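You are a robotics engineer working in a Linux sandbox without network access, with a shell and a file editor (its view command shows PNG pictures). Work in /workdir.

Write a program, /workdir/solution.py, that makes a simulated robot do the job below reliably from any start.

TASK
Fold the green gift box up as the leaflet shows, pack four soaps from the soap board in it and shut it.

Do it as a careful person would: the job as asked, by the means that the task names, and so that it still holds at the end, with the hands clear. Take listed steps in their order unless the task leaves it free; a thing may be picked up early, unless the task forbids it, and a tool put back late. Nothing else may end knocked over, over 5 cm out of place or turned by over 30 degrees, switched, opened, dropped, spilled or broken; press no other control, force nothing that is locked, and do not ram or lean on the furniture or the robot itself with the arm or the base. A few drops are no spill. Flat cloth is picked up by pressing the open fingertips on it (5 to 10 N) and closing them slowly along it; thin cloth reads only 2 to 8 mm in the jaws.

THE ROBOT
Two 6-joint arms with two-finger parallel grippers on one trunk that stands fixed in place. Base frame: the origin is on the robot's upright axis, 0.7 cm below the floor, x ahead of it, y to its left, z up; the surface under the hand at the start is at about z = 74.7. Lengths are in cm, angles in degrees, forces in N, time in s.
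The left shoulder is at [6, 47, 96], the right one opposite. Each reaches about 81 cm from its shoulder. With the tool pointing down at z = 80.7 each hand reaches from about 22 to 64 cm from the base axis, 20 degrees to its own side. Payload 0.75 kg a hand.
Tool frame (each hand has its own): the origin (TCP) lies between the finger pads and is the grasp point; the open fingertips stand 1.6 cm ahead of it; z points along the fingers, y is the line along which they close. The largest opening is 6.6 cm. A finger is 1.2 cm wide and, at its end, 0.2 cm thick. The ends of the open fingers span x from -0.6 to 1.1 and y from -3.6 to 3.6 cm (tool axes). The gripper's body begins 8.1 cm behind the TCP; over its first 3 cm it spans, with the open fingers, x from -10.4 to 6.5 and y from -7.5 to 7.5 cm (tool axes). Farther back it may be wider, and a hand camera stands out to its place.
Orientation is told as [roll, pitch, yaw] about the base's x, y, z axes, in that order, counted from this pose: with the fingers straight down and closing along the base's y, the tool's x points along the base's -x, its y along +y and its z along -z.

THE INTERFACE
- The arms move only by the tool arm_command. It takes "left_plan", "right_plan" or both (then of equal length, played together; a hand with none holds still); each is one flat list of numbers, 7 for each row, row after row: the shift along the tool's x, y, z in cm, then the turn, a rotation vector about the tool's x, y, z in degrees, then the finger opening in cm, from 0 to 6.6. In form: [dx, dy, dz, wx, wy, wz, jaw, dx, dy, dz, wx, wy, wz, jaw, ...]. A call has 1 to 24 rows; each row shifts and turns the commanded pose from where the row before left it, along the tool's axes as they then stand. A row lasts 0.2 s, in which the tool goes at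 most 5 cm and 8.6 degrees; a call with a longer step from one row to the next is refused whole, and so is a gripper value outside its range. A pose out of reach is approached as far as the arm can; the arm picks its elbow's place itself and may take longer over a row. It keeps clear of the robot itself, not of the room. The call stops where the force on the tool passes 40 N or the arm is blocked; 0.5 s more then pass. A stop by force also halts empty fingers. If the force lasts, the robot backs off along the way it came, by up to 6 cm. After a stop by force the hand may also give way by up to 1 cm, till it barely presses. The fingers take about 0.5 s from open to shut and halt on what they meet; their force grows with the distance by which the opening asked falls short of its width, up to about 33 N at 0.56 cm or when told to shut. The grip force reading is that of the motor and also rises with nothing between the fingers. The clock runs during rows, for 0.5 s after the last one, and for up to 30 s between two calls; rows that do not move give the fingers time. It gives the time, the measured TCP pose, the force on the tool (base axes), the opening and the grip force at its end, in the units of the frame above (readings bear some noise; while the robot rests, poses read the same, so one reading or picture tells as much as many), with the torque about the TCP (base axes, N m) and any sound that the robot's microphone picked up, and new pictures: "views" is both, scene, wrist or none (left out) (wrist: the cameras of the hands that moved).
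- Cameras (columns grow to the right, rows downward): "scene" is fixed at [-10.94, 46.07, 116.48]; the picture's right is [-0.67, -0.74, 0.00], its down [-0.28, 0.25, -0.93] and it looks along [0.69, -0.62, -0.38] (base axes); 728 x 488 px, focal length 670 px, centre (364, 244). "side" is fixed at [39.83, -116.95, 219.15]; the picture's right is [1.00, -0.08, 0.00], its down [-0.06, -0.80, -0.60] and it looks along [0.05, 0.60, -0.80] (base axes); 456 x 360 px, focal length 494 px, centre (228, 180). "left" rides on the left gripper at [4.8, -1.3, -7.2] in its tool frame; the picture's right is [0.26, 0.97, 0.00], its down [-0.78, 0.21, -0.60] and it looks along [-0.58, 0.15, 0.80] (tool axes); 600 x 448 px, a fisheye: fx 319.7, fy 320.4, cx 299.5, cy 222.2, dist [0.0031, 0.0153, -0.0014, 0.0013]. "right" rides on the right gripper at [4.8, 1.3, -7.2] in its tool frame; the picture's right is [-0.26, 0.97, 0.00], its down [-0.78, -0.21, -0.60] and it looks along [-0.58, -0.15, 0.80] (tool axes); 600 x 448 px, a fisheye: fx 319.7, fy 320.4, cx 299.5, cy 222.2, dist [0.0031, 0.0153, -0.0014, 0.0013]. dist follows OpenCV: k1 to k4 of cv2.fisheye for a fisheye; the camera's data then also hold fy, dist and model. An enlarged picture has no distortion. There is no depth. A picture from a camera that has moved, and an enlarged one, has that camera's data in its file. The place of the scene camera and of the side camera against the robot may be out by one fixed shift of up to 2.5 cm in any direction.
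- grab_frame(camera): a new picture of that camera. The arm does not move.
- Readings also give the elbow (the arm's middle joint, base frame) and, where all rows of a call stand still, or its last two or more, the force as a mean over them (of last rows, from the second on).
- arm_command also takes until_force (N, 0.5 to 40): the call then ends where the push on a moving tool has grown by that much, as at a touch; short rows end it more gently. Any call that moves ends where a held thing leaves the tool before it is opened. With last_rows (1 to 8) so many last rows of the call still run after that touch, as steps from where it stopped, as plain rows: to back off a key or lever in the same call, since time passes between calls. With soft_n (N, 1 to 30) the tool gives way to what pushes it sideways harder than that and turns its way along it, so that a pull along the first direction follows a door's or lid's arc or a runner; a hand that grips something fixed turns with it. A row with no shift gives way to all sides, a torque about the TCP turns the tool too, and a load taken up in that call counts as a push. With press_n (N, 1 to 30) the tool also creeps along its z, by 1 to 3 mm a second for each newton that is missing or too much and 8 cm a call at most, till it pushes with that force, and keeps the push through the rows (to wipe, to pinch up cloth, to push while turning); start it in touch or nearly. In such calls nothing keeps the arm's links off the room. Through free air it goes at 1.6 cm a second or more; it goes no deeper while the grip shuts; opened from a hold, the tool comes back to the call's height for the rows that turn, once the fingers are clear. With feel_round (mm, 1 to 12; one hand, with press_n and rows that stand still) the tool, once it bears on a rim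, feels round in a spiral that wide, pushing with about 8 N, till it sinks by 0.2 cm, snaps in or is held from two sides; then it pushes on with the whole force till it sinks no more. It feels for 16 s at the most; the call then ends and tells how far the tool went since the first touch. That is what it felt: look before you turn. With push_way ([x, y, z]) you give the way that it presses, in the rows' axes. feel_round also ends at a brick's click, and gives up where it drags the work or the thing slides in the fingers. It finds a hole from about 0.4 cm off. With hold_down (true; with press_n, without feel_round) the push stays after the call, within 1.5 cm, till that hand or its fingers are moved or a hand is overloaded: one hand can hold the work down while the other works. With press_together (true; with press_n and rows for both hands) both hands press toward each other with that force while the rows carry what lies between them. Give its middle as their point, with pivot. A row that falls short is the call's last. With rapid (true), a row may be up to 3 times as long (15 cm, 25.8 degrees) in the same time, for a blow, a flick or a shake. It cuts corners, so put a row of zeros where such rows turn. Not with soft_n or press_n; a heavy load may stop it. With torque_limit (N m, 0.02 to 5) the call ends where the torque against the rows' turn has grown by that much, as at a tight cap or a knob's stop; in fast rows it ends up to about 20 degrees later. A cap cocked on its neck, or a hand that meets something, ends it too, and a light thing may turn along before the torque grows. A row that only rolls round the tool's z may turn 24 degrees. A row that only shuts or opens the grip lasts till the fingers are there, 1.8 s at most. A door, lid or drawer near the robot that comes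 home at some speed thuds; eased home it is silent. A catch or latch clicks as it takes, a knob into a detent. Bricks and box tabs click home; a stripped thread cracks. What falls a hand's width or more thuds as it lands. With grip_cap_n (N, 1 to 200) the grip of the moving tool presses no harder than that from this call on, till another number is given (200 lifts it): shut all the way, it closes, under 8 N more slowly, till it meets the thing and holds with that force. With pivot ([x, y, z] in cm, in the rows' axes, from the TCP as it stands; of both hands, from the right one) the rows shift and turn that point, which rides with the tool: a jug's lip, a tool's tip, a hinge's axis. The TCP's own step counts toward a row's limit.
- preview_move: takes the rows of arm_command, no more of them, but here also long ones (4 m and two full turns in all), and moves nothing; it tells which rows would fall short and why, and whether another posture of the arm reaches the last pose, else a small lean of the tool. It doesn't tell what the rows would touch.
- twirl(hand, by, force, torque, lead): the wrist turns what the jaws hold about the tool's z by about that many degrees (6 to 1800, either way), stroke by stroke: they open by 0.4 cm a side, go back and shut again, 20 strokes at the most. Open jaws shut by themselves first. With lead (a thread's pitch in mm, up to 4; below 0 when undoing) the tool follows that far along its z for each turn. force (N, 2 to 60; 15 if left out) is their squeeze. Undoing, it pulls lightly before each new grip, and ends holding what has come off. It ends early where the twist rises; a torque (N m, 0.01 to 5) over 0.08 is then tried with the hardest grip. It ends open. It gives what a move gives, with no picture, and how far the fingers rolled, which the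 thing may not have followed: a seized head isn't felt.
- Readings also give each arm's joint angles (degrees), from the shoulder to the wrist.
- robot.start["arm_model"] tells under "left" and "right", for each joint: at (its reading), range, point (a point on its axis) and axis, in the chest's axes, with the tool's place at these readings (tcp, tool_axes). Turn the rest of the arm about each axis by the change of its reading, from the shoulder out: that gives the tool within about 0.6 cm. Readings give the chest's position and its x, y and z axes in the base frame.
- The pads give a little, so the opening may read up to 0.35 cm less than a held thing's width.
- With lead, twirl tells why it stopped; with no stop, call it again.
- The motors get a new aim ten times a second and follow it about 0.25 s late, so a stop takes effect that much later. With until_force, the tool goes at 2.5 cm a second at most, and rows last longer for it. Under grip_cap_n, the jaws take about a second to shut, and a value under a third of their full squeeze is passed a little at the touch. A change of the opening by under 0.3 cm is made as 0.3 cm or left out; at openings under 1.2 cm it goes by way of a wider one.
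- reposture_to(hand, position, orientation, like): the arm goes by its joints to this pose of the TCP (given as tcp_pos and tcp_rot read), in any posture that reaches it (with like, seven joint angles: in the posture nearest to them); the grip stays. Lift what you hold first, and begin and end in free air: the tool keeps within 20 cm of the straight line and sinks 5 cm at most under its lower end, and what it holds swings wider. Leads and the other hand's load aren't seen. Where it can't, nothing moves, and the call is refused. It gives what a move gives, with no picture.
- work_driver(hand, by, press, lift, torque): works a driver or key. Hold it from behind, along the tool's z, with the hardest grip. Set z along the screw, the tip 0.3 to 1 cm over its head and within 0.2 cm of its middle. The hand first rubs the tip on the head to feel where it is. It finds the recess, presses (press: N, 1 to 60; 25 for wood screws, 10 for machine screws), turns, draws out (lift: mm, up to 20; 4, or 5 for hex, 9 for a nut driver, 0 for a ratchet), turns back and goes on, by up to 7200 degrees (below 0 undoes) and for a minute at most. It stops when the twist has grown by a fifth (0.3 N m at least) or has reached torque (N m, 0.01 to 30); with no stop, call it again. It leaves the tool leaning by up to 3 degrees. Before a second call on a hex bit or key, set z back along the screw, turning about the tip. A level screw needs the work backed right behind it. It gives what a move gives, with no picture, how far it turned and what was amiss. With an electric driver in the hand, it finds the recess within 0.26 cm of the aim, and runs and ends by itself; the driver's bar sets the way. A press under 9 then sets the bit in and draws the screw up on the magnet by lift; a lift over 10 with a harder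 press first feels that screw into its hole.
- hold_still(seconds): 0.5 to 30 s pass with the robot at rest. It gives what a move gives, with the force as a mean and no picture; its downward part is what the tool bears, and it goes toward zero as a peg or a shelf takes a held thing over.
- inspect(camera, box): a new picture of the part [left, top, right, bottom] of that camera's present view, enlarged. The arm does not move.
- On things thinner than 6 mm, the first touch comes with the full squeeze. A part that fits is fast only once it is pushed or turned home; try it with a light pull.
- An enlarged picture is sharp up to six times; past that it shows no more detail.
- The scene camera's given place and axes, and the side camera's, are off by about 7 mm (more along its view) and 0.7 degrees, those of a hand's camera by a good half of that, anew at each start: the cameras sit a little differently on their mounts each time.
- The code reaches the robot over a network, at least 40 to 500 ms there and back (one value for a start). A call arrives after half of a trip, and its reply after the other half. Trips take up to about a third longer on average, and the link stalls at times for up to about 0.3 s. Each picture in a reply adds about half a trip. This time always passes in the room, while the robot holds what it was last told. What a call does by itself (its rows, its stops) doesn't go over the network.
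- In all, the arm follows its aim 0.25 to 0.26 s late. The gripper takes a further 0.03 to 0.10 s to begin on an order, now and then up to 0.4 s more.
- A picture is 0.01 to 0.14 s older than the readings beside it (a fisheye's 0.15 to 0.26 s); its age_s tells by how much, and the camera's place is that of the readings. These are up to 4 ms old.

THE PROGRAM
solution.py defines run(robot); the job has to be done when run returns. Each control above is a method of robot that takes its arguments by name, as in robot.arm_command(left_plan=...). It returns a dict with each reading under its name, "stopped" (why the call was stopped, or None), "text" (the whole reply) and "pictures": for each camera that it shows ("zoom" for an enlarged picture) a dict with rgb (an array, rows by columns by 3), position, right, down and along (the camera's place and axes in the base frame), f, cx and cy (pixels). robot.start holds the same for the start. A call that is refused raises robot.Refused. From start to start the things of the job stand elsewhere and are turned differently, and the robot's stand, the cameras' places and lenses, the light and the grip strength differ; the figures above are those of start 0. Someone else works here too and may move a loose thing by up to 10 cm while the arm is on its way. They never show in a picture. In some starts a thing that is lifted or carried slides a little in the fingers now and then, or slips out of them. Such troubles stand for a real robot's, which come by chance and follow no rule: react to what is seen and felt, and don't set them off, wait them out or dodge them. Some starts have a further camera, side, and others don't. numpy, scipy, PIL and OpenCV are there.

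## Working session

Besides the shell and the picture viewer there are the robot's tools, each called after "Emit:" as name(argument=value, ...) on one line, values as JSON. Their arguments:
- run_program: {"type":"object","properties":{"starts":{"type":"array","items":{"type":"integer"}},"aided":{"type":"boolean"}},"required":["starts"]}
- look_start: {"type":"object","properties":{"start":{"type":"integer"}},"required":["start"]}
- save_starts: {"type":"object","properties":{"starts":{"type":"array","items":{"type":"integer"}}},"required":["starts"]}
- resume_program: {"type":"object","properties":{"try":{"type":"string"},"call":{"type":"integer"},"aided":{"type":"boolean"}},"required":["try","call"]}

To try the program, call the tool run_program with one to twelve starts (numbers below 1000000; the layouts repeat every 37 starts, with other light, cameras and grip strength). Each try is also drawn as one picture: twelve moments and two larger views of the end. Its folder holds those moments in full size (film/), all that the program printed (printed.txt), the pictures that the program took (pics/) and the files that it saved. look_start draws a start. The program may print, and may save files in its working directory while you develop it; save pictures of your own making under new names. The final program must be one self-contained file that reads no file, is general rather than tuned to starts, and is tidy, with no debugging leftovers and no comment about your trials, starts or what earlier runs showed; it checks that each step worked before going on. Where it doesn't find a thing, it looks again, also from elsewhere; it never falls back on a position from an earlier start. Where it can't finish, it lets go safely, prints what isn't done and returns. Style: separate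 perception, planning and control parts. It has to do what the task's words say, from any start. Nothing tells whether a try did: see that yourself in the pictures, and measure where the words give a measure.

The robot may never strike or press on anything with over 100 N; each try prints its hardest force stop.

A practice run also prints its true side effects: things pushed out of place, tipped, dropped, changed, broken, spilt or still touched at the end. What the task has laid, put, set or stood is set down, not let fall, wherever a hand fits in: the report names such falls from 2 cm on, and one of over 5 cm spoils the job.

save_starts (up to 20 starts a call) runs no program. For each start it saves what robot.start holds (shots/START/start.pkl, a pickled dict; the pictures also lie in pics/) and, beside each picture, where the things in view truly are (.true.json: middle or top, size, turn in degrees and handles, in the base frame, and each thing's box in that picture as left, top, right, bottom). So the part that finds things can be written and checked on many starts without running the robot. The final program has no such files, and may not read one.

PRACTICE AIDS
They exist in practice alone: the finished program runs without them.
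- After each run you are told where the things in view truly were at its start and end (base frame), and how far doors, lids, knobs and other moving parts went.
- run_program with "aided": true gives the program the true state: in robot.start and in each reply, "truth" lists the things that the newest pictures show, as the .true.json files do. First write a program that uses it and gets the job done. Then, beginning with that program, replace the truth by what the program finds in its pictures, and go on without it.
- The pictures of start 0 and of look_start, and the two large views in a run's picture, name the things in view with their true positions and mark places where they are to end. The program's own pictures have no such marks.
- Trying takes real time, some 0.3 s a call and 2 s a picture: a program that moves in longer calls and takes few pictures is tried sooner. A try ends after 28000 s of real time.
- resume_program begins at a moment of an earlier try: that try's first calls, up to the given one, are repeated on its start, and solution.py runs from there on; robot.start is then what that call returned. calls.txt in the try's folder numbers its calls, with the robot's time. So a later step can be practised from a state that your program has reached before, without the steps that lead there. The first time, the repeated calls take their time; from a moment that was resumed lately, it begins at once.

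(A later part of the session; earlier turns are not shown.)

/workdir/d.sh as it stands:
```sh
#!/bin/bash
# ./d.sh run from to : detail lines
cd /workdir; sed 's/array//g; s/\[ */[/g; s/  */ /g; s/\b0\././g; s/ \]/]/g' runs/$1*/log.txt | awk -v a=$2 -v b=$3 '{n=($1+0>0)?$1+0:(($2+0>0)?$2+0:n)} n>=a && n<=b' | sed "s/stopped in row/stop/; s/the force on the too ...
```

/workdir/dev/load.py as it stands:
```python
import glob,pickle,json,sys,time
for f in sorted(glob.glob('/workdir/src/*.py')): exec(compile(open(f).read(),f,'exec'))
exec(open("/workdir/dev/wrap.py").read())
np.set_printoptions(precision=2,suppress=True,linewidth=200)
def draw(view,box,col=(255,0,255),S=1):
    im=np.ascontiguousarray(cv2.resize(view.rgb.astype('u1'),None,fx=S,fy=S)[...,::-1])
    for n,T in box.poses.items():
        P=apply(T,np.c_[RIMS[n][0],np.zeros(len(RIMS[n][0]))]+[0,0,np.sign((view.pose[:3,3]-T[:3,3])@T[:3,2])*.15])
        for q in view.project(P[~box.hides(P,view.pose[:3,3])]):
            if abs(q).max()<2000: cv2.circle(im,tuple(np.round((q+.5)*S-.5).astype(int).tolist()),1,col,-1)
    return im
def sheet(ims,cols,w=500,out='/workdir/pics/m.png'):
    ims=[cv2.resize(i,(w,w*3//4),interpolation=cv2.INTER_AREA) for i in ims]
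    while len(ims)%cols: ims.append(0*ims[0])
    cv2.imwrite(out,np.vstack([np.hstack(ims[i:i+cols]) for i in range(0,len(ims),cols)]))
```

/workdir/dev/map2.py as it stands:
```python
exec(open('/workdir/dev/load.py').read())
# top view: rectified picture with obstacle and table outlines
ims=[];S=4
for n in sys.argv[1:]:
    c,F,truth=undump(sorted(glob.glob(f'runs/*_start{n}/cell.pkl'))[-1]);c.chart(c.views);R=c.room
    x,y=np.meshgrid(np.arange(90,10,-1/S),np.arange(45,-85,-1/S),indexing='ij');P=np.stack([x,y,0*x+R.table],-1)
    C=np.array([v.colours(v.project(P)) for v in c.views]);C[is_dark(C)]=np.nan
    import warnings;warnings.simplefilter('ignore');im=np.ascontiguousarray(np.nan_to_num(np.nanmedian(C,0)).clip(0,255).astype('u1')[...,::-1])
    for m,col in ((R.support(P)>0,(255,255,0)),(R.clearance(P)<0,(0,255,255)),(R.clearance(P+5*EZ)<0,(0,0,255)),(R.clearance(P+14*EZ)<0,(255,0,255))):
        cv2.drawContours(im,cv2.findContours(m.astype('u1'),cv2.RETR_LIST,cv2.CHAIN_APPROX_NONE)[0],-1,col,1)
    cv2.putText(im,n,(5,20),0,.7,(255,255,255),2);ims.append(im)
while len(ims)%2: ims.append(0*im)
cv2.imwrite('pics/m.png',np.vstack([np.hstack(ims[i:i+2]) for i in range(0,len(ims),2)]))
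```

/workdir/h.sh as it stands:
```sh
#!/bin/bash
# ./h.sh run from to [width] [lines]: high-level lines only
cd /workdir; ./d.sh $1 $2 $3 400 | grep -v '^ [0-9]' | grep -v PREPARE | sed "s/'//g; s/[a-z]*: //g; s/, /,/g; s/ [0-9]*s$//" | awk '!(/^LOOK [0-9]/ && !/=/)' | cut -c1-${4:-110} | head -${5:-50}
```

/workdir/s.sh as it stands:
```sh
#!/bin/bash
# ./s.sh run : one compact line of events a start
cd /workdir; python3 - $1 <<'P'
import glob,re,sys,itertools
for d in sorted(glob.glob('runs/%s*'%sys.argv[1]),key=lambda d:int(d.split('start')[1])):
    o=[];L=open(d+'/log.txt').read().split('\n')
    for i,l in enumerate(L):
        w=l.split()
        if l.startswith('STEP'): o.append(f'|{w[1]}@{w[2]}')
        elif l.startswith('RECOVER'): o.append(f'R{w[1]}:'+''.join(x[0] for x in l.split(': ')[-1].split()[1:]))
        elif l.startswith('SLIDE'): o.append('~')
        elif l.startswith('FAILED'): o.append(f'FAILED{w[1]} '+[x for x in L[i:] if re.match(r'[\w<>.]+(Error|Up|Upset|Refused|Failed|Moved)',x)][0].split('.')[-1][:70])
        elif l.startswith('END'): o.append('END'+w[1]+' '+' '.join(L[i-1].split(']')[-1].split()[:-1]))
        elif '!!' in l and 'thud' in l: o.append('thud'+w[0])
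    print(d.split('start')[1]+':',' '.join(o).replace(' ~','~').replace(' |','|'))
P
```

Emit:
run_program(starts=[11,14,17,19,20,21,22,23,24,26], aided=true)

```text
start 11: the program ran to its end; ended at 2073 s after 1031 calls; force stops 1, the hardest at 40 N; side effects: none; picture: runs/081_start11/film.png
truly, at the start (base frame, cm): green gift box middle [39.4, -22.2, 73.6], turned 161.0 degrees; soap middle [40.6, 8.6, 75.3], turned 102.0 degrees; green gift box inside top [39.4, -22.4, 73.8], turned 161.0 degrees; soap middle [48.2, 9.3, 75.3], turned 98.0 degrees; soap middle [33.3, 6.4, 75.3], turned 99.0 degrees; soap middle [55.5, 11.6, 75.3], turned 103.0 degrees; soap board middle [44.4, 9.0, 73.9], turned 101.0 degrees; green gift box right side middle [27.7, -18.1, 73.6], turned to 0.0 degrees (shut 90.0, open 0.0); green gift box back wall middle [35.9, -32.5, 73.6], turned to -0.0 degrees (shut 90.0, open 0.0); green gift box right front ear middle [31.2, -8.0, 73.6], turned to -0.0 degrees (shut 90.0, open 0.0); green gift box right back ear middle [24.2, -28.3, 73.6], turned to 0.0 degrees (shut 90.0, open 0.0); green gift box front wall middle [43.0, -11.9, 73.6], turned to -0.0 degrees (shut 90.0, open 0.0); green gift box inner wall middle [45.0, -6.1, 73.6], turned to -0.0 degrees (shut 90.0, open 0.0); green gift box wall top middle [44.0, -8.9, 73.6], turned to -0.0 degrees (shut 90.0, open 0.0); green gift box left side middle [51.2, -26.2, 73.6], turned to 0.0 degrees (shut 90.0, open 0.0); green gift box left back ear middle [47.6, -36.4, 73.6], turned to 0.0 degrees (shut 90.0, open 0.0)
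truly, at the end (base frame, cm): green gift box inside top [32.6, -9.9, 73.8], turned 180.0 degrees; green gift box back wall middle [32.5, -18.0, 76.4], turned to 87.8 degrees (shut 90.0, open 0.0); green gift box lid middle [32.6, -10.5, 78.9], turned to 93.6 degrees (shut 90.0, open 0.0)
truly, parts that move: green gift box right side turns from 90 (shut) to 0 (open) degrees: 0 at the start, 0 to 150.8 on the way, 89.7 at the end; green gift box back wall turns from 90 (shut) to 0 (open) degrees: -0 at the start, -2 to 90.4 on the way, 87.8 at the end; green gift box right front ear turns from 90 (shut) to 0 (open) degrees: -0 at the start, -36.9 to 143.3 on the way, 89.6 at the end; green gift box right back ear turns from 90 (shut) to 0 (open) degrees: 0 at the start, -37.2 to 149.5 on the way, 90.6 at the end; green gift box front wall turns from 90 (shut) to 0 (open) degrees: -0 at the start, -0.8 to 90.5 on the way, 89.6 at the end; green gift box inner wall turns from 90 (shut) to 0 (open) degrees: -0 at the start, -0 to 128.1 on the way, 99.2 at the end; green gift box wall top turns from 90 (shut) to 0 (open) degrees: -0 at the start, -0.2 to 80.3 on the way, 80 at the end; green gift box left side turns from 90 (shut) to 0 (open) degrees: 0 at the start, 0 to 148.3 on the way, 89.6 at the end

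start 14: the program ran to its end; ended at 1965 s after 1015 calls; force stops 0; side effects: none; picture: runs/081_start14/film.png
truly, at the start (base frame, cm): green gift box middle [34.1, -13.3, 73.8], turned 170.0 degrees; soap middle [49.2, 18.3, 75.4], turned -103.0 degrees; green gift box inside top [34.1, -13.4, 73.9], turned 170.0 degrees; soap middle [34.5, 21.9, 75.4], turned -102.0 degrees; soap middle [56.8, 17.3, 75.4], turned -106.0 degrees; soap middle [42.0, 20.9, 75.4], turned -107.0 degrees; soap board middle [45.6, 19.6, 74.0], turned -104.0 degrees; green gift box front wall middle [35.9, -2.5, 73.8], turned to -0.0 degrees (shut 90.0, open 0.0); green gift box wall top middle [36.4, 0.5, 73.8], turned to -0.0 degrees (shut 90.0, open 0.0); green gift box inner wall middle [36.9, 3.5, 73.8], turned to 0.0 degrees (shut 90.0, open 0.0); green gift box right side middle [21.9, -11.2, 73.8], turned to 0.0 degrees (shut 90.0, open 0.0); green gift box right front ear middle [23.7, -0.6, 73.8], turned to -0.0 degrees (shut 90.0, open 0.0); green gift box left side middle [46.4, -15.3, 73.8], turned to 0.0 degrees (shut 90.0, open 0.0); green gift box left front ear middle [48.1, -4.7, 73.8], turned to -0.0 degrees (shut 90.0, open 0.0); green gift box back wall middle [32.3, -24.1, 73.8], turned to -0.0 degrees (shut 90.0, open 0.0); green gift box right back ear middle [20.1, -21.8, 73.8], turned to 0.0 degrees (shut 90.0, open 0.0)
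truly, at the end (base frame, cm): green gift box inside top [35.8, -18.2, 73.9], turned 168.0 degrees; green gift box back wall middle [34.0, -26.1, 76.5], turned to 87.8 degrees (shut 90.0, open 0.0); green gift box lid middle [35.6, -18.8, 79.0], turned to 94.2 degrees (shut 90.0, open 0.0); green gift box right lid wing middle [26.7, -16.5, 76.9], turned to 90.5 degrees (shut 90.0, open 0.0); green gift box left side middle [45.2, -20.1, 76.5], turned to 89.7 degrees (shut 90.0, open 0.0); green gift box right side middle [26.3, -16.0, 76.5], turned to 89.7 degrees (shut 90.0, open 0.0); soap board middle [45.6, 19.6, 74.0], turned -104.0 degrees; green gift box wall top middle [37.4, -10.4, 79.3], turned to 79.2 degrees (shut 90.0, open 0.0)
truly, parts that move: green gift box front wall turns from 90 (shut) to 0 (open) degrees: -0 at the start, -2.2 to 90.4 on the way, 89.6 at the end; green gift box wall top turns from 90 (shut) to 0 (open) degrees: -0 at the start, -0.1 to 81.5 on the way, 79.2 at the end; green gift box inner wall turns from 90 (shut) to 0 (open) degrees: 0 at the start, 0 to 124.9 on the way, 99.9 at the end; green gift box right side turns from 90 (shut) to 0 (open) degrees: 0 at the start, 0 to 150.7 on the way, 89.7 at the end; green gift box right front ear turns from 90 (shut) to 0 (open) degrees: -0 at the start, -36.9 to 143.2 on the way, 89.6 at the end; green gift box left side turns from 90 (shut) to 0 (open) degrees: 0 at the start, 0 to 147.7 on the way, 89.7 at the end; green gift box left front ear turns from 90 (shut) to 0 (open) degrees: -0 at the start, -27 to 142.6 on the way, 89.6 at the end; green gift box back wall turns from 90 (shut) to 0 (open) degrees: -0 at the start, -1.7 to 90.4 on the way, 87.8 at the end

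start 17: the program ran to its end; ended at 2304 s after 1247 calls; force stops 0; side effects: soap board was pushed out of place; picture: runs/081_start17/film.png
truly, at the start (base frame, cm): green gift box middle [32.0, -27.3, 74.1], turned 161.0 degrees; soap middle [52.8, 3.5, 75.8], turned -141.0 degrees; green gift box inside top [31.9, -27.4, 74.3], turned 161.0 degrees; soap middle [43.5, 15.5, 75.8], turned -140.0 degrees; soap middle [58.1, -2.0, 75.8], turned -144.0 degrees; soap middle [48.8, 10.0, 75.8], turned -145.0 degrees; green gift box left side middle [43.8, -31.2, 74.1], turned to 0.0 degrees (shut 90.0, open 0.0); green gift box left front ear middle [47.2, -21.0, 74.1], turned to -0.0 degrees (shut 90.0, open 0.0); green gift box left back ear middle [40.3, -41.4, 74.1], turned to 0.0 degrees (shut 90.0, open 0.0); green gift box front wall middle [35.5, -16.9, 74.1], turned to -0.0 degrees (shut 90.0, open 0.0); gift box leaflet middle [65.2, -44.6, 87.3], turned -105.0 degrees; green gift box back wall middle [28.5, -37.6, 74.1], turned to -0.0 degrees (shut 90.0, open 0.0); green gift box wall top middle [36.5, -14.0, 74.1], turned to -0.0 degrees (shut 90.0, open 0.0); green gift box inner wall middle [37.5, -11.1, 74.1], turned to -0.0 degrees (shut 90.0, open 0.0); green gift box left lid wing middle [35.8, -51.4, 74.1], turned to 0.0 degrees (shut 90.0, open 0.0); green gift box right side middle [20.2, -23.3, 74.1], turned to -0.0 degrees (shut 90.0, open 0.0)
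truly, at the end (base frame, cm): green gift box middle [36.5, -16.1, 74.1], turned 178.0 degrees; green gift box inside top [36.5, -16.3, 74.3], turned 178.0 degrees; green gift box back wall middle [36.3, -24.4, 76.9], turned to 87.9 degrees (shut 90.0, open 0.0); green gift box lid middle [36.5, -16.8, 79.3], turned to 94.6 degrees (shut 90.0, open 0.0); green gift box right lid wing middle [27.6, -16.3, 77.2], turned to 96.8 degrees (shut 90.0, open 0.0); gift box leaflet middle [65.5, -44.7, 87.3], turned -105.0 degrees; green gift box right side middle [26.9, -15.8, 76.9], turned to 89.7 degrees (shut 90.0, open 0.0); green gift box left side middle [46.2, -16.4, 76.9], turned to 89.7 degrees (shut 90.0, open 0.0)
truly, parts that move: green gift box left side turns from 90 (shut) to 0 (open) degrees: 0 at the start, 0 to 150.6 on the way, 89.7 at the end; green gift box left front ear turns from 90 (shut) to 0 (open) degrees: -0 at the start, -36.1 to 146.7 on the way, 89.6 at the end; green gift box left back ear turns from 90 (shut) to 0 (open) degrees: 0 at the start, -36.4 to 147.7 on the way, 91.5 at the end; green gift box front wall turns from 90 (shut) to 0 (open) degrees: -0 at the start, -1.4 to 90.5 on the way, 89.6 at the end; green gift box back wall turns from 90 (shut) to 0 (open) degrees: -0 at the start, -2 to 90.4 on the way, 87.9 at the end; green gift box wall top turns from 90 (shut) to 0 (open) degrees: -0 at the start, -0.1 to 83.5 on the way, 81.1 at the end; green gift box inner wall turns from 90 (shut) to 0 (open) degrees: -0 at the start, -0 to 130.9 on the way, 98.1 at the end; green gift box left lid wing turns from 90 (shut) to 0 (open) degrees: 0 at the start, 0 to 160.6 on the way, 93.3 at the end

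start 19: the program ran to its end; ended at 2307 s after 1100 calls; force stops 0; side effects: none; picture: runs/081_start19/film.png
truly, at the start (base frame, cm): green gift box middle [46.5, -9.1, 73.2], turned -172.0 degrees; soap middle [39.2, 24.8, 74.8], turned 114.0 degrees; green gift box inside top [46.5, -9.3, 73.3], turned -172.0 degrees; soap middle [46.5, 27.0, 74.8], turned 110.0 degrees; soap middle [53.2, 30.6, 74.8], turned 115.0 degrees; soap middle [32.5, 21.1, 74.8], turned 111.0 degrees; soap board middle [42.9, 25.9, 73.4], turned 113.0 degrees; orange towel middle [70.6, 39.3, 75.7], its own corners [[78.2, 29.0, 73.2], [66.1, 39.1, 73.4], [73.7, 44.3, 76.8], [76.0, 32.7, 77.3]], 17% lying open; green gift box right front ear middle [32.7, -0.3, 73.2], turned to -0.0 degrees (shut 90.0, open 0.0); green gift box inner wall middle [44.0, 7.7, 73.2], turned to -0.0 degrees (shut 90.0, open 0.0); green gift box right side middle [34.2, -10.9, 73.2], turned to 0.0 degrees (shut 90.0, open 0.0); green gift box wall top middle [44.5, 4.7, 73.2], turned to -0.0 degrees (shut 90.0, open 0.0); green gift box front wall middle [44.9, 1.7, 73.2], turned to -0.0 degrees (shut 90.0, open 0.0); green gift box left front ear middle [57.2, 3.3, 73.2], turned to -0.0 degrees (shut 90.0, open 0.0); green gift box right back ear middle [35.7, -21.5, 73.2], turned to 0.0 degrees (shut 90.0, open 0.0); green gift box back wall middle [48.0, -19.9, 73.2], turned to -0.0 degrees (shut 90.0, open 0.0)
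truly, at the end (base frame, cm): green gift box middle [40.2, -16.4, 73.2], turned -175.0 degrees; green gift box inside top [40.2, -16.6, 73.3], turned -175.0 degrees; green gift box right back ear middle [34.2, -24.8, 75.9], turned to 89.5 degrees (shut 90.0, open 0.0); green gift box back wall middle [40.9, -24.6, 75.9], turned to 87.8 degrees (shut 90.0, open 0.0); soap board middle [42.9, 25.9, 73.4], turned 113.0 degrees; green gift box right lid wing middle [31.3, -17.7, 76.3], turned to 96.6 degrees (shut 90.0, open 0.0); green gift box lid middle [40.2, -17.1, 78.4], turned to 94.3 degrees (shut 90.0, open 0.0); green gift box right side middle [30.5, -17.3, 75.9], turned to 89.7 degrees (shut 90.0, open 0.0)
truly, parts that move: green gift box right front ear turns from 90 (shut) to 0 (open) degrees: -0 at the start, -43.2 to 143.7 on the way, 89.6 at the end; green gift box inner wall turns from 90 (shut) to 0 (open) degrees: -0 at the start, -0 to 126.3 on the way, 99.1 at the end; green gift box right side turns from 90 (shut) to 0 (open) degrees: 0 at the start, 0 to 152.5 on the way, 89.7 at the end; green gift box wall top turns from 90 (shut) to 0 (open) degrees: -0 at the start, -1.3 to 80.5 on the way, 80.1 at the end; green gift box front wall turns from 90 (shut) to 0 (open) degrees: -0 at the start, -1.8 to 90.5 on the way, 89.6 at the end; green gift box left front ear turns from 90 (shut) to 0 (open) degrees: -0 at the start, -26.6 to 145.2 on the way, 89.6 at the end; green gift box right back ear turns from 90 (shut) to 0 (open) degrees: 0 at the start, -43.6 to 148.7 on the way, 89.5 at the end; green gift box back wall turns from 90 (shut) to 0 (open) degrees: -0 at the start, -2 to 90.4 on the way, 87.8 at the end

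start 20: the program ran to its end; ended at 1622 s after 615 calls; force stops 0; side effects: gift box on the floor; picture: runs/081_start20/film.png
truly, at the start (base frame, cm): green gift box middle [48.1, -9.4, 73.9], turned -153.0 degrees; soap middle [39.9, 21.7, 75.5], turned 108.0 degrees; green gift box inside top [48.1, -9.6, 74.0], turned -153.0 degrees; soap middle [46.8, 25.0, 75.5], turned 111.0 degrees; soap middle [61.1, 30.1, 75.5], turned 112.0 degrees; soap middle [54.2, 26.8, 75.5], turned 107.0 degrees; green gift box right front ear middle [32.1, -5.3, 73.9], turned to -0.0 degrees (shut 90.0, open 0.0); green gift box right side middle [36.9, -15.0, 73.9], turned to 0.0 degrees (shut 90.0, open 0.0); green gift box front wall middle [43.2, 0.4, 73.9], turned to -0.0 degrees (shut 90.0, open 0.0); green gift box wall top middle [41.8, 3.1, 73.9], turned to -0.0 degrees (shut 90.0, open 0.0); green gift box inner wall middle [40.4, 5.8, 73.9], turned to 0.0 degrees (shut 90.0, open 0.0); green gift box right back ear middle [41.8, -24.6, 73.9], turned to 0.0 degrees (shut 90.0, open 0.0); green gift box back wall middle [52.9, -19.2, 73.9], turned to -0.0 degrees (shut 90.0, open 0.0); green gift box left front ear middle [54.3, 5.8, 73.9], turned to -0.0 degrees (shut 90.0, open 0.0); green gift box left side middle [59.2, -3.9, 73.9], turned to 0.0 degrees (shut 90.0, open 0.0); soap board middle [50.5, 25.9, 74.1], turned 110.0 degrees
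truly, at the end (base frame, cm): green gift box middle [34.1, -41.6, -0.1], turned 75.0 degrees; soap middle [39.9, 21.7, 75.5], turned 108.0 degrees; green gift box inside top [33.9, -41.6, 0.0], turned 75.0 degrees; soap middle [46.8, 25.0, 75.5], turned 111.0 degrees; soap middle [61.1, 30.1, 75.5], turned 112.0 degrees; soap middle [54.2, 26.8, 75.5], turned 107.0 degrees; soap board middle [50.5, 25.9, 74.1], turned 110.0 degrees
truly, parts that move: green gift box right front ear turns from 90 (shut) to 0 (open) degrees: -0 at the start, -74 to 141.4 on the way, 87.4 at the end; green gift box right side turns from 90 (shut) to 0 (open) degrees: 0 at the start, 0 to 161.4 on the way, 88 at the end; green gift box front wall turns from 90 (shut) to 0 (open) degrees: -0 at the start, -1.1 to 90.5 on the way, 66.1 at the end; green gift box wall top turns from 90 (shut) to 0 (open) degrees: -0 at the start, -0.1 to 59.9 on the way, 34 at the end; green gift box inner wall turns from 90 (shut) to 0 (open) degrees: 0 at the start, 0 to 126.6 on the way, 82.7 at the end; green gift box right back ear turns from 90 (shut) to 0 (open) degrees: 0 at the start, -74.3 to 147.8 on the way, 86.8 at the end; green gift box back wall turns from 90 (shut) to 0 (open) degrees: -0 at the start, -1.4 to 2.3 on the way, 2.3 at the end; green gift box left front ear turns from 90 (shut) to 0 (open) degrees: -0 at the start, -26.4 to 146 on the way, 87.4 at the end

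start 21: the program ran to its end; ended at 3350 s after 1441 calls; force stops 0; side effects: none; picture: runs/081_start21/film.png
truly, at the start (base frame, cm): green gift box middle [43.7, -24.4, 74.9], turned 143.0 degrees; soap middle [59.5, 9.3, 76.5], turned 42.0 degrees; green gift box inside top [43.6, -24.6, 75.0], turned 143.0 degrees; soap middle [54.0, 14.6, 76.5], turned 37.0 degrees; soap middle [44.2, 26.2, 76.5], turned 38.0 degrees; soap middle [49.7, 20.9, 76.5], turned 41.0 degrees; green gift box right side middle [33.7, -17.0, 74.9], turned to 0.0 degrees (shut 90.0, open 0.0); green gift box right front ear middle [40.2, -8.4, 74.9], turned to -0.0 degrees (shut 90.0, open 0.0); soap board middle [51.9, 17.7, 75.1], turned 40.0 degrees; green gift box right back ear middle [27.3, -25.7, 74.9], turned to 0.0 degrees (shut 90.0, open 0.0); green gift box front wall middle [50.2, -15.7, 74.9], turned to -0.0 degrees (shut 90.0, open 0.0); green gift box wall top middle [52.1, -13.2, 74.9], turned to -0.0 degrees (shut 90.0, open 0.0); green gift box inner wall middle [53.9, -10.7, 74.9], turned to -0.0 degrees (shut 90.0, open 0.0); green gift box back wall middle [37.2, -33.2, 74.9], turned to -0.0 degrees (shut 90.0, open 0.0); green gift box right lid wing middle [21.7, -35.1, 74.9], turned to 0.0 degrees (shut 90.0, open 0.0); green gift box left side middle [53.7, -31.8, 74.9], turned to -0.0 degrees (shut 90.0, open 0.0)
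truly, at the end (base frame, cm): green gift box middle [38.1, -19.7, 74.9], turned 154.0 degrees; soap middle [32.8, -20.8, 76.0], turned -27.0 degrees; green gift box inside top [38.0, -19.9, 75.0], turned 154.0 degrees; soap middle [43.2, -19.4, 76.0], turned -27.0 degrees; soap middle [35.5, -15.8, 76.0], turned -27.0 degrees; soap middle [59.5, 9.3, 76.5], turned 42.0 degrees; green gift box lid flap middle [27.2, -42.0, 89.4], turned to 59.5 degrees (shut 90.0, open 0.0); green gift box left lid wing middle [38.3, -39.7, 84.5], turned to 97.8 degrees (shut 90.0, open 0.0); green gift box lid middle [29.8, -36.6, 82.6], turned to -0.4 degrees (shut 90.0, open 0.0); green gift box right lid wing middle [22.3, -31.9, 84.5], turned to 98.9 degrees (shut 90.0, open 0.0); green gift box back wall middle [33.5, -29.0, 76.5], turned to 36.2 degrees (shut 90.0, open 0.0); green gift box left back ear middle [40.7, -29.9, 77.7], turned to 86.6 degrees (shut 90.0, open 0.0); green gift box right back ear middle [28.4, -24.0, 77.7], turned to 84.0 degrees (shut 90.0, open 0.0); green gift box left side middle [46.8, -24.0, 77.7], turned to 88.7 degrees (shut 90.0, open 0.0); green gift box right side middle [29.4, -15.4, 77.7], turned to 88.6 degrees (shut 90.0, open 0.0); green gift box wall top middle [41.6, -12.7, 80.5], turned to 77.2 degrees (shut 90.0, open 0.0)
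truly, parts that move: green gift box right side turns from 90 (shut) to 0 (open) degrees: 0 at the start, 0 to 153.1 on the way, 88.6 at the end; green gift box right front ear turns from 90 (shut) to 0 (open) degrees: -0 at the start, -45 to 149.9 on the way, 89.8 at the end; green gift box right back ear turns from 90 (shut) to 0 (open) degrees: 0 at the start, -45.3 to 137.1 on the way, 84 at the end; green gift box front wall turns from 90 (shut) to 0 (open) degrees: -0 at the start, -2.6 to 90.5 on the way, 89.6 at the end; green gift box wall top turns from 90 (shut) to 0 (open) degrees: -0 at the start, -0.1 to 80.7 on the way, 77.2 at the end; green gift box inner wall turns from 90 (shut) to 0 (open) degrees: -0 at the start, -0 to 122.3 on the way, 101.8 at the end; green gift box back wall turns from 90 (shut) to 0 (open) degrees: -0 at the start, -1.1 to 86.3 on the way, 36.2 at the end; green gift box right lid wing turns from 90 (shut) to 0 (open) degrees: 0 at the start, 0 to 165.8 on the way, 98.9 at the end

start 22: the program ran to its end; ended at 2507 s after 1249 calls; force stops 0; side effects: none; picture: runs/081_start22/film.png
truly, at the start (base frame, cm): green gift box middle [35.2, -16.0, 74.2], turned 163.0 degrees; soap middle [36.6, 11.9, 75.8], turned 102.0 degrees; green gift box inside top [35.1, -16.1, 74.3], turned 163.0 degrees; soap middle [58.5, 18.1, 75.8], turned 106.0 degrees; soap middle [51.3, 15.5, 75.8], turned 101.0 degrees; soap middle [43.7, 14.5, 75.8], turned 105.0 degrees; green gift box right side middle [23.3, -12.3, 74.2], turned to 0.0 degrees (shut 90.0, open 0.0); green gift box right front ear middle [26.5, -2.0, 74.2], turned to -0.0 degrees (shut 90.0, open 0.0); green gift box front wall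 middle [38.4, -5.5, 74.2], turned to -0.0 degrees (shut 90.0, open 0.0); green gift box wall top middle [39.3, -2.6, 74.2], turned to -0.0 degrees (shut 90.0, open 0.0); green gift box right back ear middle [20.2, -22.6, 74.2], turned to 0.0 degrees (shut 90.0, open 0.0); green gift box inner wall middle [40.2, 0.3, 74.2], turned to -0.0 degrees (shut 90.0, open 0.0); green gift box back wall middle [32.0, -26.4, 74.2], turned to -0.0 degrees (shut 90.0, open 0.0); green gift box left side middle [47.1, -19.6, 74.2], turned to 0.0 degrees (shut 90.0, open 0.0); green gift box left front ear middle [50.2, -9.3, 74.2], turned to -0.0 degrees (shut 90.0, open 0.0); green gift box right lid wing middle [18.0, -33.3, 74.2], turned to 0.0 degrees (shut 90.0, open 0.0)
truly, at the end (base frame, cm): green gift box inside top [34.3, -16.2, 74.3], turned 170.0 degrees; green gift box back wall middle [32.9, -24.2, 76.9], turned to 87.8 degrees (shut 90.0, open 0.0); green gift box lid middle [34.2, -16.7, 79.4], turned to 93.9 degrees (shut 90.0, open 0.0); gift box leaflet middle [64.9, -40.9, 87.3], turned -117.0 degrees; green gift box right lid wing middle [25.5, -14.8, 77.3], turned to 97.4 degrees (shut 90.0, open 0.0); green gift box left side middle [43.9, -17.8, 76.9], turned to 89.7 degrees (shut 90.0, open 0.0); green gift box right side middle [24.8, -14.3, 76.9], turned to 89.7 degrees (shut 90.0, open 0.0)
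truly, parts that move: green gift box right side turns from 90 (shut) to 0 (open) degrees: 0 at the start, 0 to 148.3 on the way, 89.7 at the end; green gift box right front ear turns from 90 (shut) to 0 (open) degrees: -0 at the start, -27.8 to 139.9 on the way, 89.6 at the end; green gift box front wall turns from 90 (shut) to 0 (open) degrees: -0 at the start, -0.5 to 90.5 on the way, 89.6 at the end; green gift box wall top turns from 90 (shut) to 0 (open) degrees: -0 at the start, -0.2 to 82.4 on the way, 76.9 at the end; green gift box right back ear turns from 90 (shut) to 0 (open) degrees: 0 at the start, -28.1 to 148.4 on the way, 89.5 at the end; green gift box inner wall turns from 90 (shut) to 0 (open) degrees: -0 at the start, -0 to 128.7 on the way, 102.1 at the end; green gift box back wall turns from 90 (shut) to 0 (open) degrees: -0 at the start, -2.3 to 90.4 on the way, 87.8 at the end; green gift box left side turns from 90 (shut) to 0 (open) degrees: 0 at the start, 0 to 149.1 on the way, 89.7 at the end

start 23: the program ran to its end; ended at 2659 s after 1180 calls; force stops 1, the hardest at 40 N; side effects: none; picture: runs/081_start23/film.png
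truly, at the start (base frame, cm): green gift box middle [43.4, -15.8, 74.5], turned -175.0 degrees; soap middle [34.0, 29.3, 76.2], turned 42.0 degrees; green gift box inside top [43.4, -16.0, 74.7], turned -175.0 degrees; soap middle [39.8, 24.4, 76.2], turned 45.0 degrees; soap middle [44.5, 18.4, 76.2], turned 41.0 degrees; soap middle [50.4, 13.5, 76.2], turned 46.0 degrees; green gift box right front ear middle [30.2, -6.0, 74.5], turned to -0.0 degrees (shut 90.0, open 0.0); green gift box right side middle [31.0, -16.8, 74.5], turned to 0.0 degrees (shut 90.0, open 0.0); green gift box front wall middle [42.5, -4.9, 74.5], turned to -0.0 degrees (shut 90.0, open 0.0); green gift box wall top middle [42.3, -1.8, 74.5], turned to -0.0 degrees (shut 90.0, open 0.0); soap board middle [42.2, 21.4, 74.8], turned 44.0 degrees; green gift box inner wall middle [42.0, 1.2, 74.5], turned to -0.0 degrees (shut 90.0, open 0.0); green gift box right back ear middle [31.8, -27.5, 74.5], turned to 0.0 degrees (shut 90.0, open 0.0); green gift box back wall middle [44.2, -26.7, 74.5], turned to -0.0 degrees (shut 90.0, open 0.0); green gift box left front ear middle [54.9, -4.1, 74.5], turned to -0.0 degrees (shut 90.0, open 0.0); green gift box left side middle [55.7, -14.8, 74.5], turned to 0.0 degrees (shut 90.0, open 0.0)
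truly, at the end (base frame, cm): green gift box middle [36.6, -15.3, 74.5], turned 177.0 degrees; green gift box inside top [36.6, -15.5, 74.7], turned 177.0 degrees; green gift box back wall middle [36.2, -23.6, 77.3], turned to 87.7 degrees (shut 90.0, open 0.0); green gift box lid middle [36.6, -16.1, 80.0], turned to 92.3 degrees (shut 90.0, open 0.0); green gift box right lid wing middle [27.7, -15.2, 77.9], turned to 98.1 degrees (shut 90.0, open 0.0); soap board middle [42.1, 21.8, 74.8], turned 44.0 degrees; green gift box right side middle [27.0, -14.8, 77.3], turned to 89.6 degrees (shut 90.0, open 0.0); green gift box left side middle [46.3, -15.9, 77.3], turned to 89.6 degrees (shut 90.0, open 0.0)
truly, parts that move: green gift box right front ear turns from 90 (shut) to 0 (open) degrees: -0 at the start, -50.4 to 143.5 on the way, 89.6 at the end; green gift box right side turns from 90 (shut) to 0 (open) degrees: 0 at the start, 0 to 154.6 on the way, 89.6 at the end; green gift box front wall turns from 90 (shut) to 0 (open) degrees: -0 at the start, -1.8 to 90.5 on the way, 89.6 at the end; green gift box wall top turns from 90 (shut) to 0 (open) degrees: -0 at the start, -0.2 to 80.7 on the way, 78.5 at the end; green gift box inner wall turns from 90 (shut) to 0 (open) degrees: -0 at the start, -0 to 128.1 on the way, 100.7 at the end; green gift box right back ear turns from 90 (shut) to 0 (open) degrees: 0 at the start, -50.7 to 148.5 on the way, 92.9 at the end; green gift box back wall turns from 90 (shut) to 0 (open) degrees: -0 at the start, -1.8 to 90.4 on the way, 87.7 at the end; green gift box left front ear turns from 90 (shut) to 0 (open) degrees: -0 at the start, -25.6 to 136.2 on the way, 89.6 at the end

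start 24: the program ran to its end; ended at 2533 s after 1160 calls; force stops 0; side effects: none; picture: runs/081_start24/film.png
truly, at the start (base frame, cm): green gift box middle [43.8, -15.6, 73.5], turned -172.0 degrees; soap middle [29.9, 9.2, 75.1], turned -66.0 degrees; green gift box inside top [43.9, -15.8, 73.6], turned -172.0 degrees; soap middle [43.9, 14.9, 75.1], turned -67.0 degrees; soap middle [50.7, 18.5, 75.1], turned -70.0 degrees; soap middle [36.6, 12.8, 75.1], turned -71.0 degrees; soap board middle [40.3, 13.8, 73.7], turned -68.0 degrees; green gift box inner wall middle [41.5, 1.3, 73.5], turned to -0.0 degrees (shut 90.0, open 0.0); green gift box right front ear middle [30.1, -6.7, 73.5], turned to -0.0 degrees (shut 90.0, open 0.0); green gift box right side middle [31.5, -17.4, 73.5], turned to 0.0 degrees (shut 90.0, open 0.0); green gift box wall top middle [41.9, -1.8, 73.5], turned to -0.0 degrees (shut 90.0, open 0.0); green gift box front wall middle [42.3, -4.8, 73.5], turned to -0.0 degrees (shut 90.0, open 0.0); green gift box right back ear middle [33.0, -28.0, 73.5], turned to 0.0 degrees (shut 90.0, open 0.0); green gift box left front ear middle [54.6, -3.3, 73.5], turned to -0.0 degrees (shut 90.0, open 0.0); green gift box back wall middle [45.3, -26.5, 73.5], turned to -0.0 degrees (shut 90.0, open 0.0); green gift box left side middle [56.1, -13.9, 73.5], turned to 0.0 degrees (shut 90.0, open 0.0)
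truly, at the end (base frame, cm): green gift box middle [37.2, -18.5, 73.5], turned -176.0 degrees; green gift box inside top [37.2, -18.7, 73.6], turned -176.0 degrees; green gift box right back ear middle [31.1, -26.8, 76.3], turned to 89.5 degrees (shut 90.0, open 0.0); green gift box back wall middle [37.8, -26.8, 76.3], turned to 87.8 degrees (shut 90.0, open 0.0); green gift box lid middle [37.3, -19.2, 78.7], turned to 94.0 degrees (shut 90.0, open 0.0); green gift box right lid wing middle [28.4, -19.6, 76.6], turned to 97.7 degrees (shut 90.0, open 0.0); green gift box right side middle [27.6, -19.2, 76.3], turned to 89.6 degrees (shut 90.0, open 0.0); green gift box left side middle [46.9, -17.9, 76.3], turned to 89.6 degrees (shut 90.0, open 0.0)
truly, parts that move: green gift box inner wall turns from 90 (shut) to 0 (open) degrees: -0 at the start, -0 to 125.7 on the way, 100.8 at the end; green gift box right front ear turns from 90 (shut) to 0 (open) degrees: -0 at the start, -24.8 to 143 on the way, 89.6 at the end; green gift box right side turns from 90 (shut) to 0 (open) degrees: 0 at the start, 0 to 146.9 on the way, 89.6 at the end; green gift box wall top turns from 90 (shut) to 0 (open) degrees: -0 at the start, -2.1 to 80.9 on the way, 78.3 at the end; green gift box front wall turns from 90 (shut) to 0 (open) degrees: -0 at the start, -1.4 to 90.5 on the way, 89.6 at the end; green gift box right back ear turns from 90 (shut) to 0 (open) degrees: 0 at the start, -25.1 to 149 on the way, 89.5 at the end; green gift box left front ear turns from 90 (shut) to 0 (open) degrees: -0 at the start, -18.1 to 135.6 on the way, 89.6 at the end; green gift box back wall turns from 90 (shut) to 0 (open) degrees: -0 at the start, -1.8 to 90.4 on the way,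 87.8 at the end

start 26: the program ran to its end; ended at 1075 s after 533 calls; force stops 3, the hardest at 43 N; side effects: none; picture: runs/081_start26/film.png
truly, at the start (base frame, cm): green gift box middle [33.5, -27.0, 74.3], turned 153.0 degrees; soap middle [44.6, 6.4, 76.0], turned -81.0 degrees; green gift box inside top [33.4, -27.1, 74.5], turned 153.0 degrees; soap middle [52.0, 8.2, 76.0], turned -84.0 degrees; soap middle [29.5, 4.4, 76.0], turned -80.0 degrees; soap middle [37.0, 6.2, 76.0], turned -85.0 degrees; soap board middle [40.8, 6.3, 74.6], turned -82.0 degrees; green gift box right front ear middle [27.4, -11.7, 74.3], turned to -0.0 degrees (shut 90.0, open 0.0); green gift box front wall middle [38.5, -17.3, 74.3], turned to -0.0 degrees (shut 90.0, open 0.0); green gift box right side middle [22.5, -21.3, 74.3], turned to 0.0 degrees (shut 90.0, open 0.0); green gift box wall top middle [39.9, -14.5, 74.3], turned to -0.0 degrees (shut 90.0, open 0.0); green gift box inner wall middle [41.3, -11.8, 74.3], turned to -0.0 degrees (shut 90.0, open 0.0); green gift box right back ear middle [17.6, -30.8, 74.3], turned to 0.0 degrees (shut 90.0, open 0.0); green gift box back wall middle [28.5, -36.7, 74.3], turned to -0.0 degrees (shut 90.0, open 0.0); green gift box left front ear middle [49.5, -23.1, 74.3], turned to -0.0 degrees (shut 90.0, open 0.0); green gift box left side middle [44.5, -32.7, 74.3], turned to 0.0 degrees (shut 90.0, open 0.0)
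truly, at the end (base frame, cm): green gift box middle [38.2, -32.4, 74.3], turned -166.0 degrees; soap middle [44.6, 6.4, 76.0], turned -81.0 degrees; green gift box inside top [38.2, -32.5, 74.5], turned -166.0 degrees; soap middle [52.0, 8.2, 76.0], turned -84.0 degrees; soap middle [29.5, 4.4, 76.0], turned -80.0 degrees; soap middle [37.0, 6.2, 76.0], turned -85.0 degrees; green gift box right back ear middle [33.4, -41.7, 77.3], turned to 87.9 degrees (shut 90.0, open 0.0); green gift box right side middle [28.6, -34.7, 77.1], turned to 86.5 degrees (shut 90.0, open 0.0); green gift box right lid wing middle [32.3, -56.1, 74.4], turned to 0.7 degrees (shut 90.0, open 0.0); green gift box back wall middle [40.8, -43.0, 74.4], turned to 0.0 degrees (shut 90.0, open 0.0); green gift box left back ear middle [46.8, -38.5, 77.4], turned to 86.3 degrees (shut 90.0, open 0.0); green gift box right front ear middle [29.5, -26.1, 77.3], turned to 83.3 degrees (shut 90.0, open 0.0); green gift box lid middle [43.2, -53.1, 74.4], turned to -0.0 degrees (shut 90.0, open 0.0); green gift box inner wall middle [35.1, -19.7, 81.4], turned to 31.5 degrees (shut 90.0, open 0.0); green gift box left side middle [47.8, -30.0, 77.1], turned to 84.9 degrees (shut 90.0, open 0.0); green gift box wall top middle [35.3, -20.4, 78.5], turned to 1.4 degrees (shut 90.0, open 0.0)
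truly, parts that move: green gift box right front ear turns from 90 (shut) to 0 (open) degrees: -0 at the start, -75.7 to 140 on the way, 83.3 at the end; green gift box front wall turns from 90 (shut) to 0 (open) degrees: -0 at the start, -1.7 to 86.7 on the way, 45 at the end; green gift box right side turns from 90 (shut) to 0 (open) degrees: 0 at the start, 0 to 161.8 on the way, 86.5 at the end; green gift box wall top turns from 90 (shut) to 0 (open) degrees: -0 at the start, -0.3 to 9.8 on the way, 1.4 at the end; green gift box inner wall turns from 90 (shut) to 0 (open) degrees: -0 at the start, -0 to 62.1 on the way, 31.5 at the end; green gift box right back ear turns from 90 (shut) to 0 (open) degrees: 0 at the start, -76 to 149.5 on the way, 87.9 at the end; green gift box back wall turns from 90 (shut) to 0 (open) degrees: -0 at the start, -1.6 to 2.6 on the way, 0 at the end; green gift box left front ear turns from 90 (shut) to 0 (open) degrees: -0 at the start, -37.5 to 145.2 on the way, 85.9 at the end
```

```bash
cd /workdir; ./s.sh 081 | cut -c1-330
```

```text
11: |0@0|1@72|2@148~|3@239~|4@279~|5@318|6@343|7@368~|8@427 R441:aws~|9@541|10@588|11@652~|12@710~|13@768|14@966 END1031 ba=88(88) li=89(94) fl=73(86)
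14: |0@0|1@75|2@151~~|3@255~|4@293|5@317|6@341|7@366|8@398~|9@472|10@548|11@609~|12@669~|13@727~|14@949 END1015 ba=88(88) li=88(94) fl=75(86)
17: |0@0|1@75|2@181~|3@318~|4@379|5@403|6@427~|7@464|8@510~~|9@616|10@692~|11@766~|12@841~|13@901~ R996:sinhaisb|14@1179 END1247 ba=89(88) li=85(95) fl=66(85) w-=90(97)
19: |0@0|1@75~|2@163~~~|3@292|4@318~|5@357|6@383|7@407|8@453|9@514|10@574|11@652~~|12@743~|13@802~|14@1031 END1100 ba=89(88) li=95(94) fl=72(86) w-=90(97)
20: |0@0|1@75~|2@164~|3@252~|4@289|5@314~|6@354|7@379|8@425~ R535:binae thud537 FAILED615 GiveUp: the box cannot be made out
21: |0@0|1@75|2@165|3@285~~|4@336~|5@375|6@399|7@424~~|8@498~~|9@577~|10@637|11@699~|12@774~~|13@843~ FAILED1441 Failed: it did not work
22: |0@0|1@74|2@164~|3@270~|4@308~|5@345|6@369~|7@408~|8@467|9@527|10@618|11@695~|12@773~|13@836~ R913:sinhaisb R999:shso|14@1183 END1249 ba=87(88) li=91(94) fl=90(86) w-=90(97)
23: |0@0|1@75~~|2@191~~ R288:aws|3@327~|4@409~|5@447|6@472|7@497~|8@540|9@601|10@663|11@739~~|12@826~|13@886~|14@1112 END1180 ba=87(88) li=87(92) fl=75(88) w-=89(98) w+=90(97)
24: |0@0|1@75~|2@177~~~|3@310~|4@392~|5@428|6@453|7@477|8@508~|9@571|10@617|11@693~~|12@780~|13@839~ R917:sinhaisb|14@1093 END1160 ba=90(88) li=87(94) fl=68(86) w-=90(98)
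26: |0@0|1@75|2@166~ R190:aws R258:aws|3@288~|4@327~|5@366|6@390|7@416~|8@475~ R506:aws FAILED533 GiveUp: the hands have no room
```

```bash
cd /workdir && ./h.sh 081_start20 425 540 140 50; echo; ./h.sh 081_start26 475 535 140 30
```

```text
LOOK 425 [42.8 -20.5 34.5] [. . .] in=29(29)
SLIDE [42.8 -20.5 73.9 34.5] [42.8 -12.5 73.9 14.5]
BEGIN 425 right drag_wall {(side,-1),0,1,0}
BEGIN 437 right pin {(4,-4,0),22,5,-100,90}
BEGIN 445 left roll_front {6.5,1,15}
LOOK 455 [42.9 -13.1 12.7] [.1 -. .1] fr=82(82)
BEGIN 457 right squeeze_front {-6.5,-1,12}
BEGIN 466 left press_ridge {6,1,50,22}
474 !! [stop 3 (right hand)the held thing left the tool
LOOK FAILED
LOOK 535 [42.9 -13. 13.6] [.6 -1.5 1.6] fr=52(66) to=32(34) in=72(83)
RECOVER 535 <run_path>.Uthe box is not as expected
537 !! [thud,thud]

LOOK 475 [37.2 -28.5 5.7] [. -. .1] in=28(29)
SLIDE [37.2 -28.5 74.1 5.7] [37.2 -24.5 74.1 5.7]
BEGIN 475 right drag_wall {(side,1),0,1,0}
BEGIN 487 right pin {(-4,-4,0),22,5,-100,90}
BEGIN 495 left roll_front {-6.5,1,15}
LOOK 505 [37.3 -25.4 4.3] [.1 . -.3] fr=76(80)
506 !! [stop 9 (right hand) at 43 N 
RECOVER 506 <run_path>.Uthe arm was stopped
LOOK 533 [38.3 -32.4 13.5] [.1 .1 -.2] fr=34(45) to=4(1) in=52(32)
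FAILED 533 t(*self.cell.prepare(plans(self.cell.box)))
 ~~~~~~~~~~~~~~~~~^^^^^^^^^^^^^^^^^^^^^^
 File "solution.py",line 2378,in <lambda>
 old = getattr(cls,name); setattr(cls,name,lambda s,*a,**f(old,s,*a,**k))
 ~^^^^^^^^^^^^^^^^^
 File "solution.py",line 2433,in _
 ~~~^^^^^^^^^^
 File "solution.py",line 1998,in prepare
 raise GiveUp("the hands have no room")
<run_path>.GiveUthe hands have no room
```

```bash
cd /workdir && timeout 400 python3 dev/map2.py 17 20 21 26
```

```text
(no output)
```

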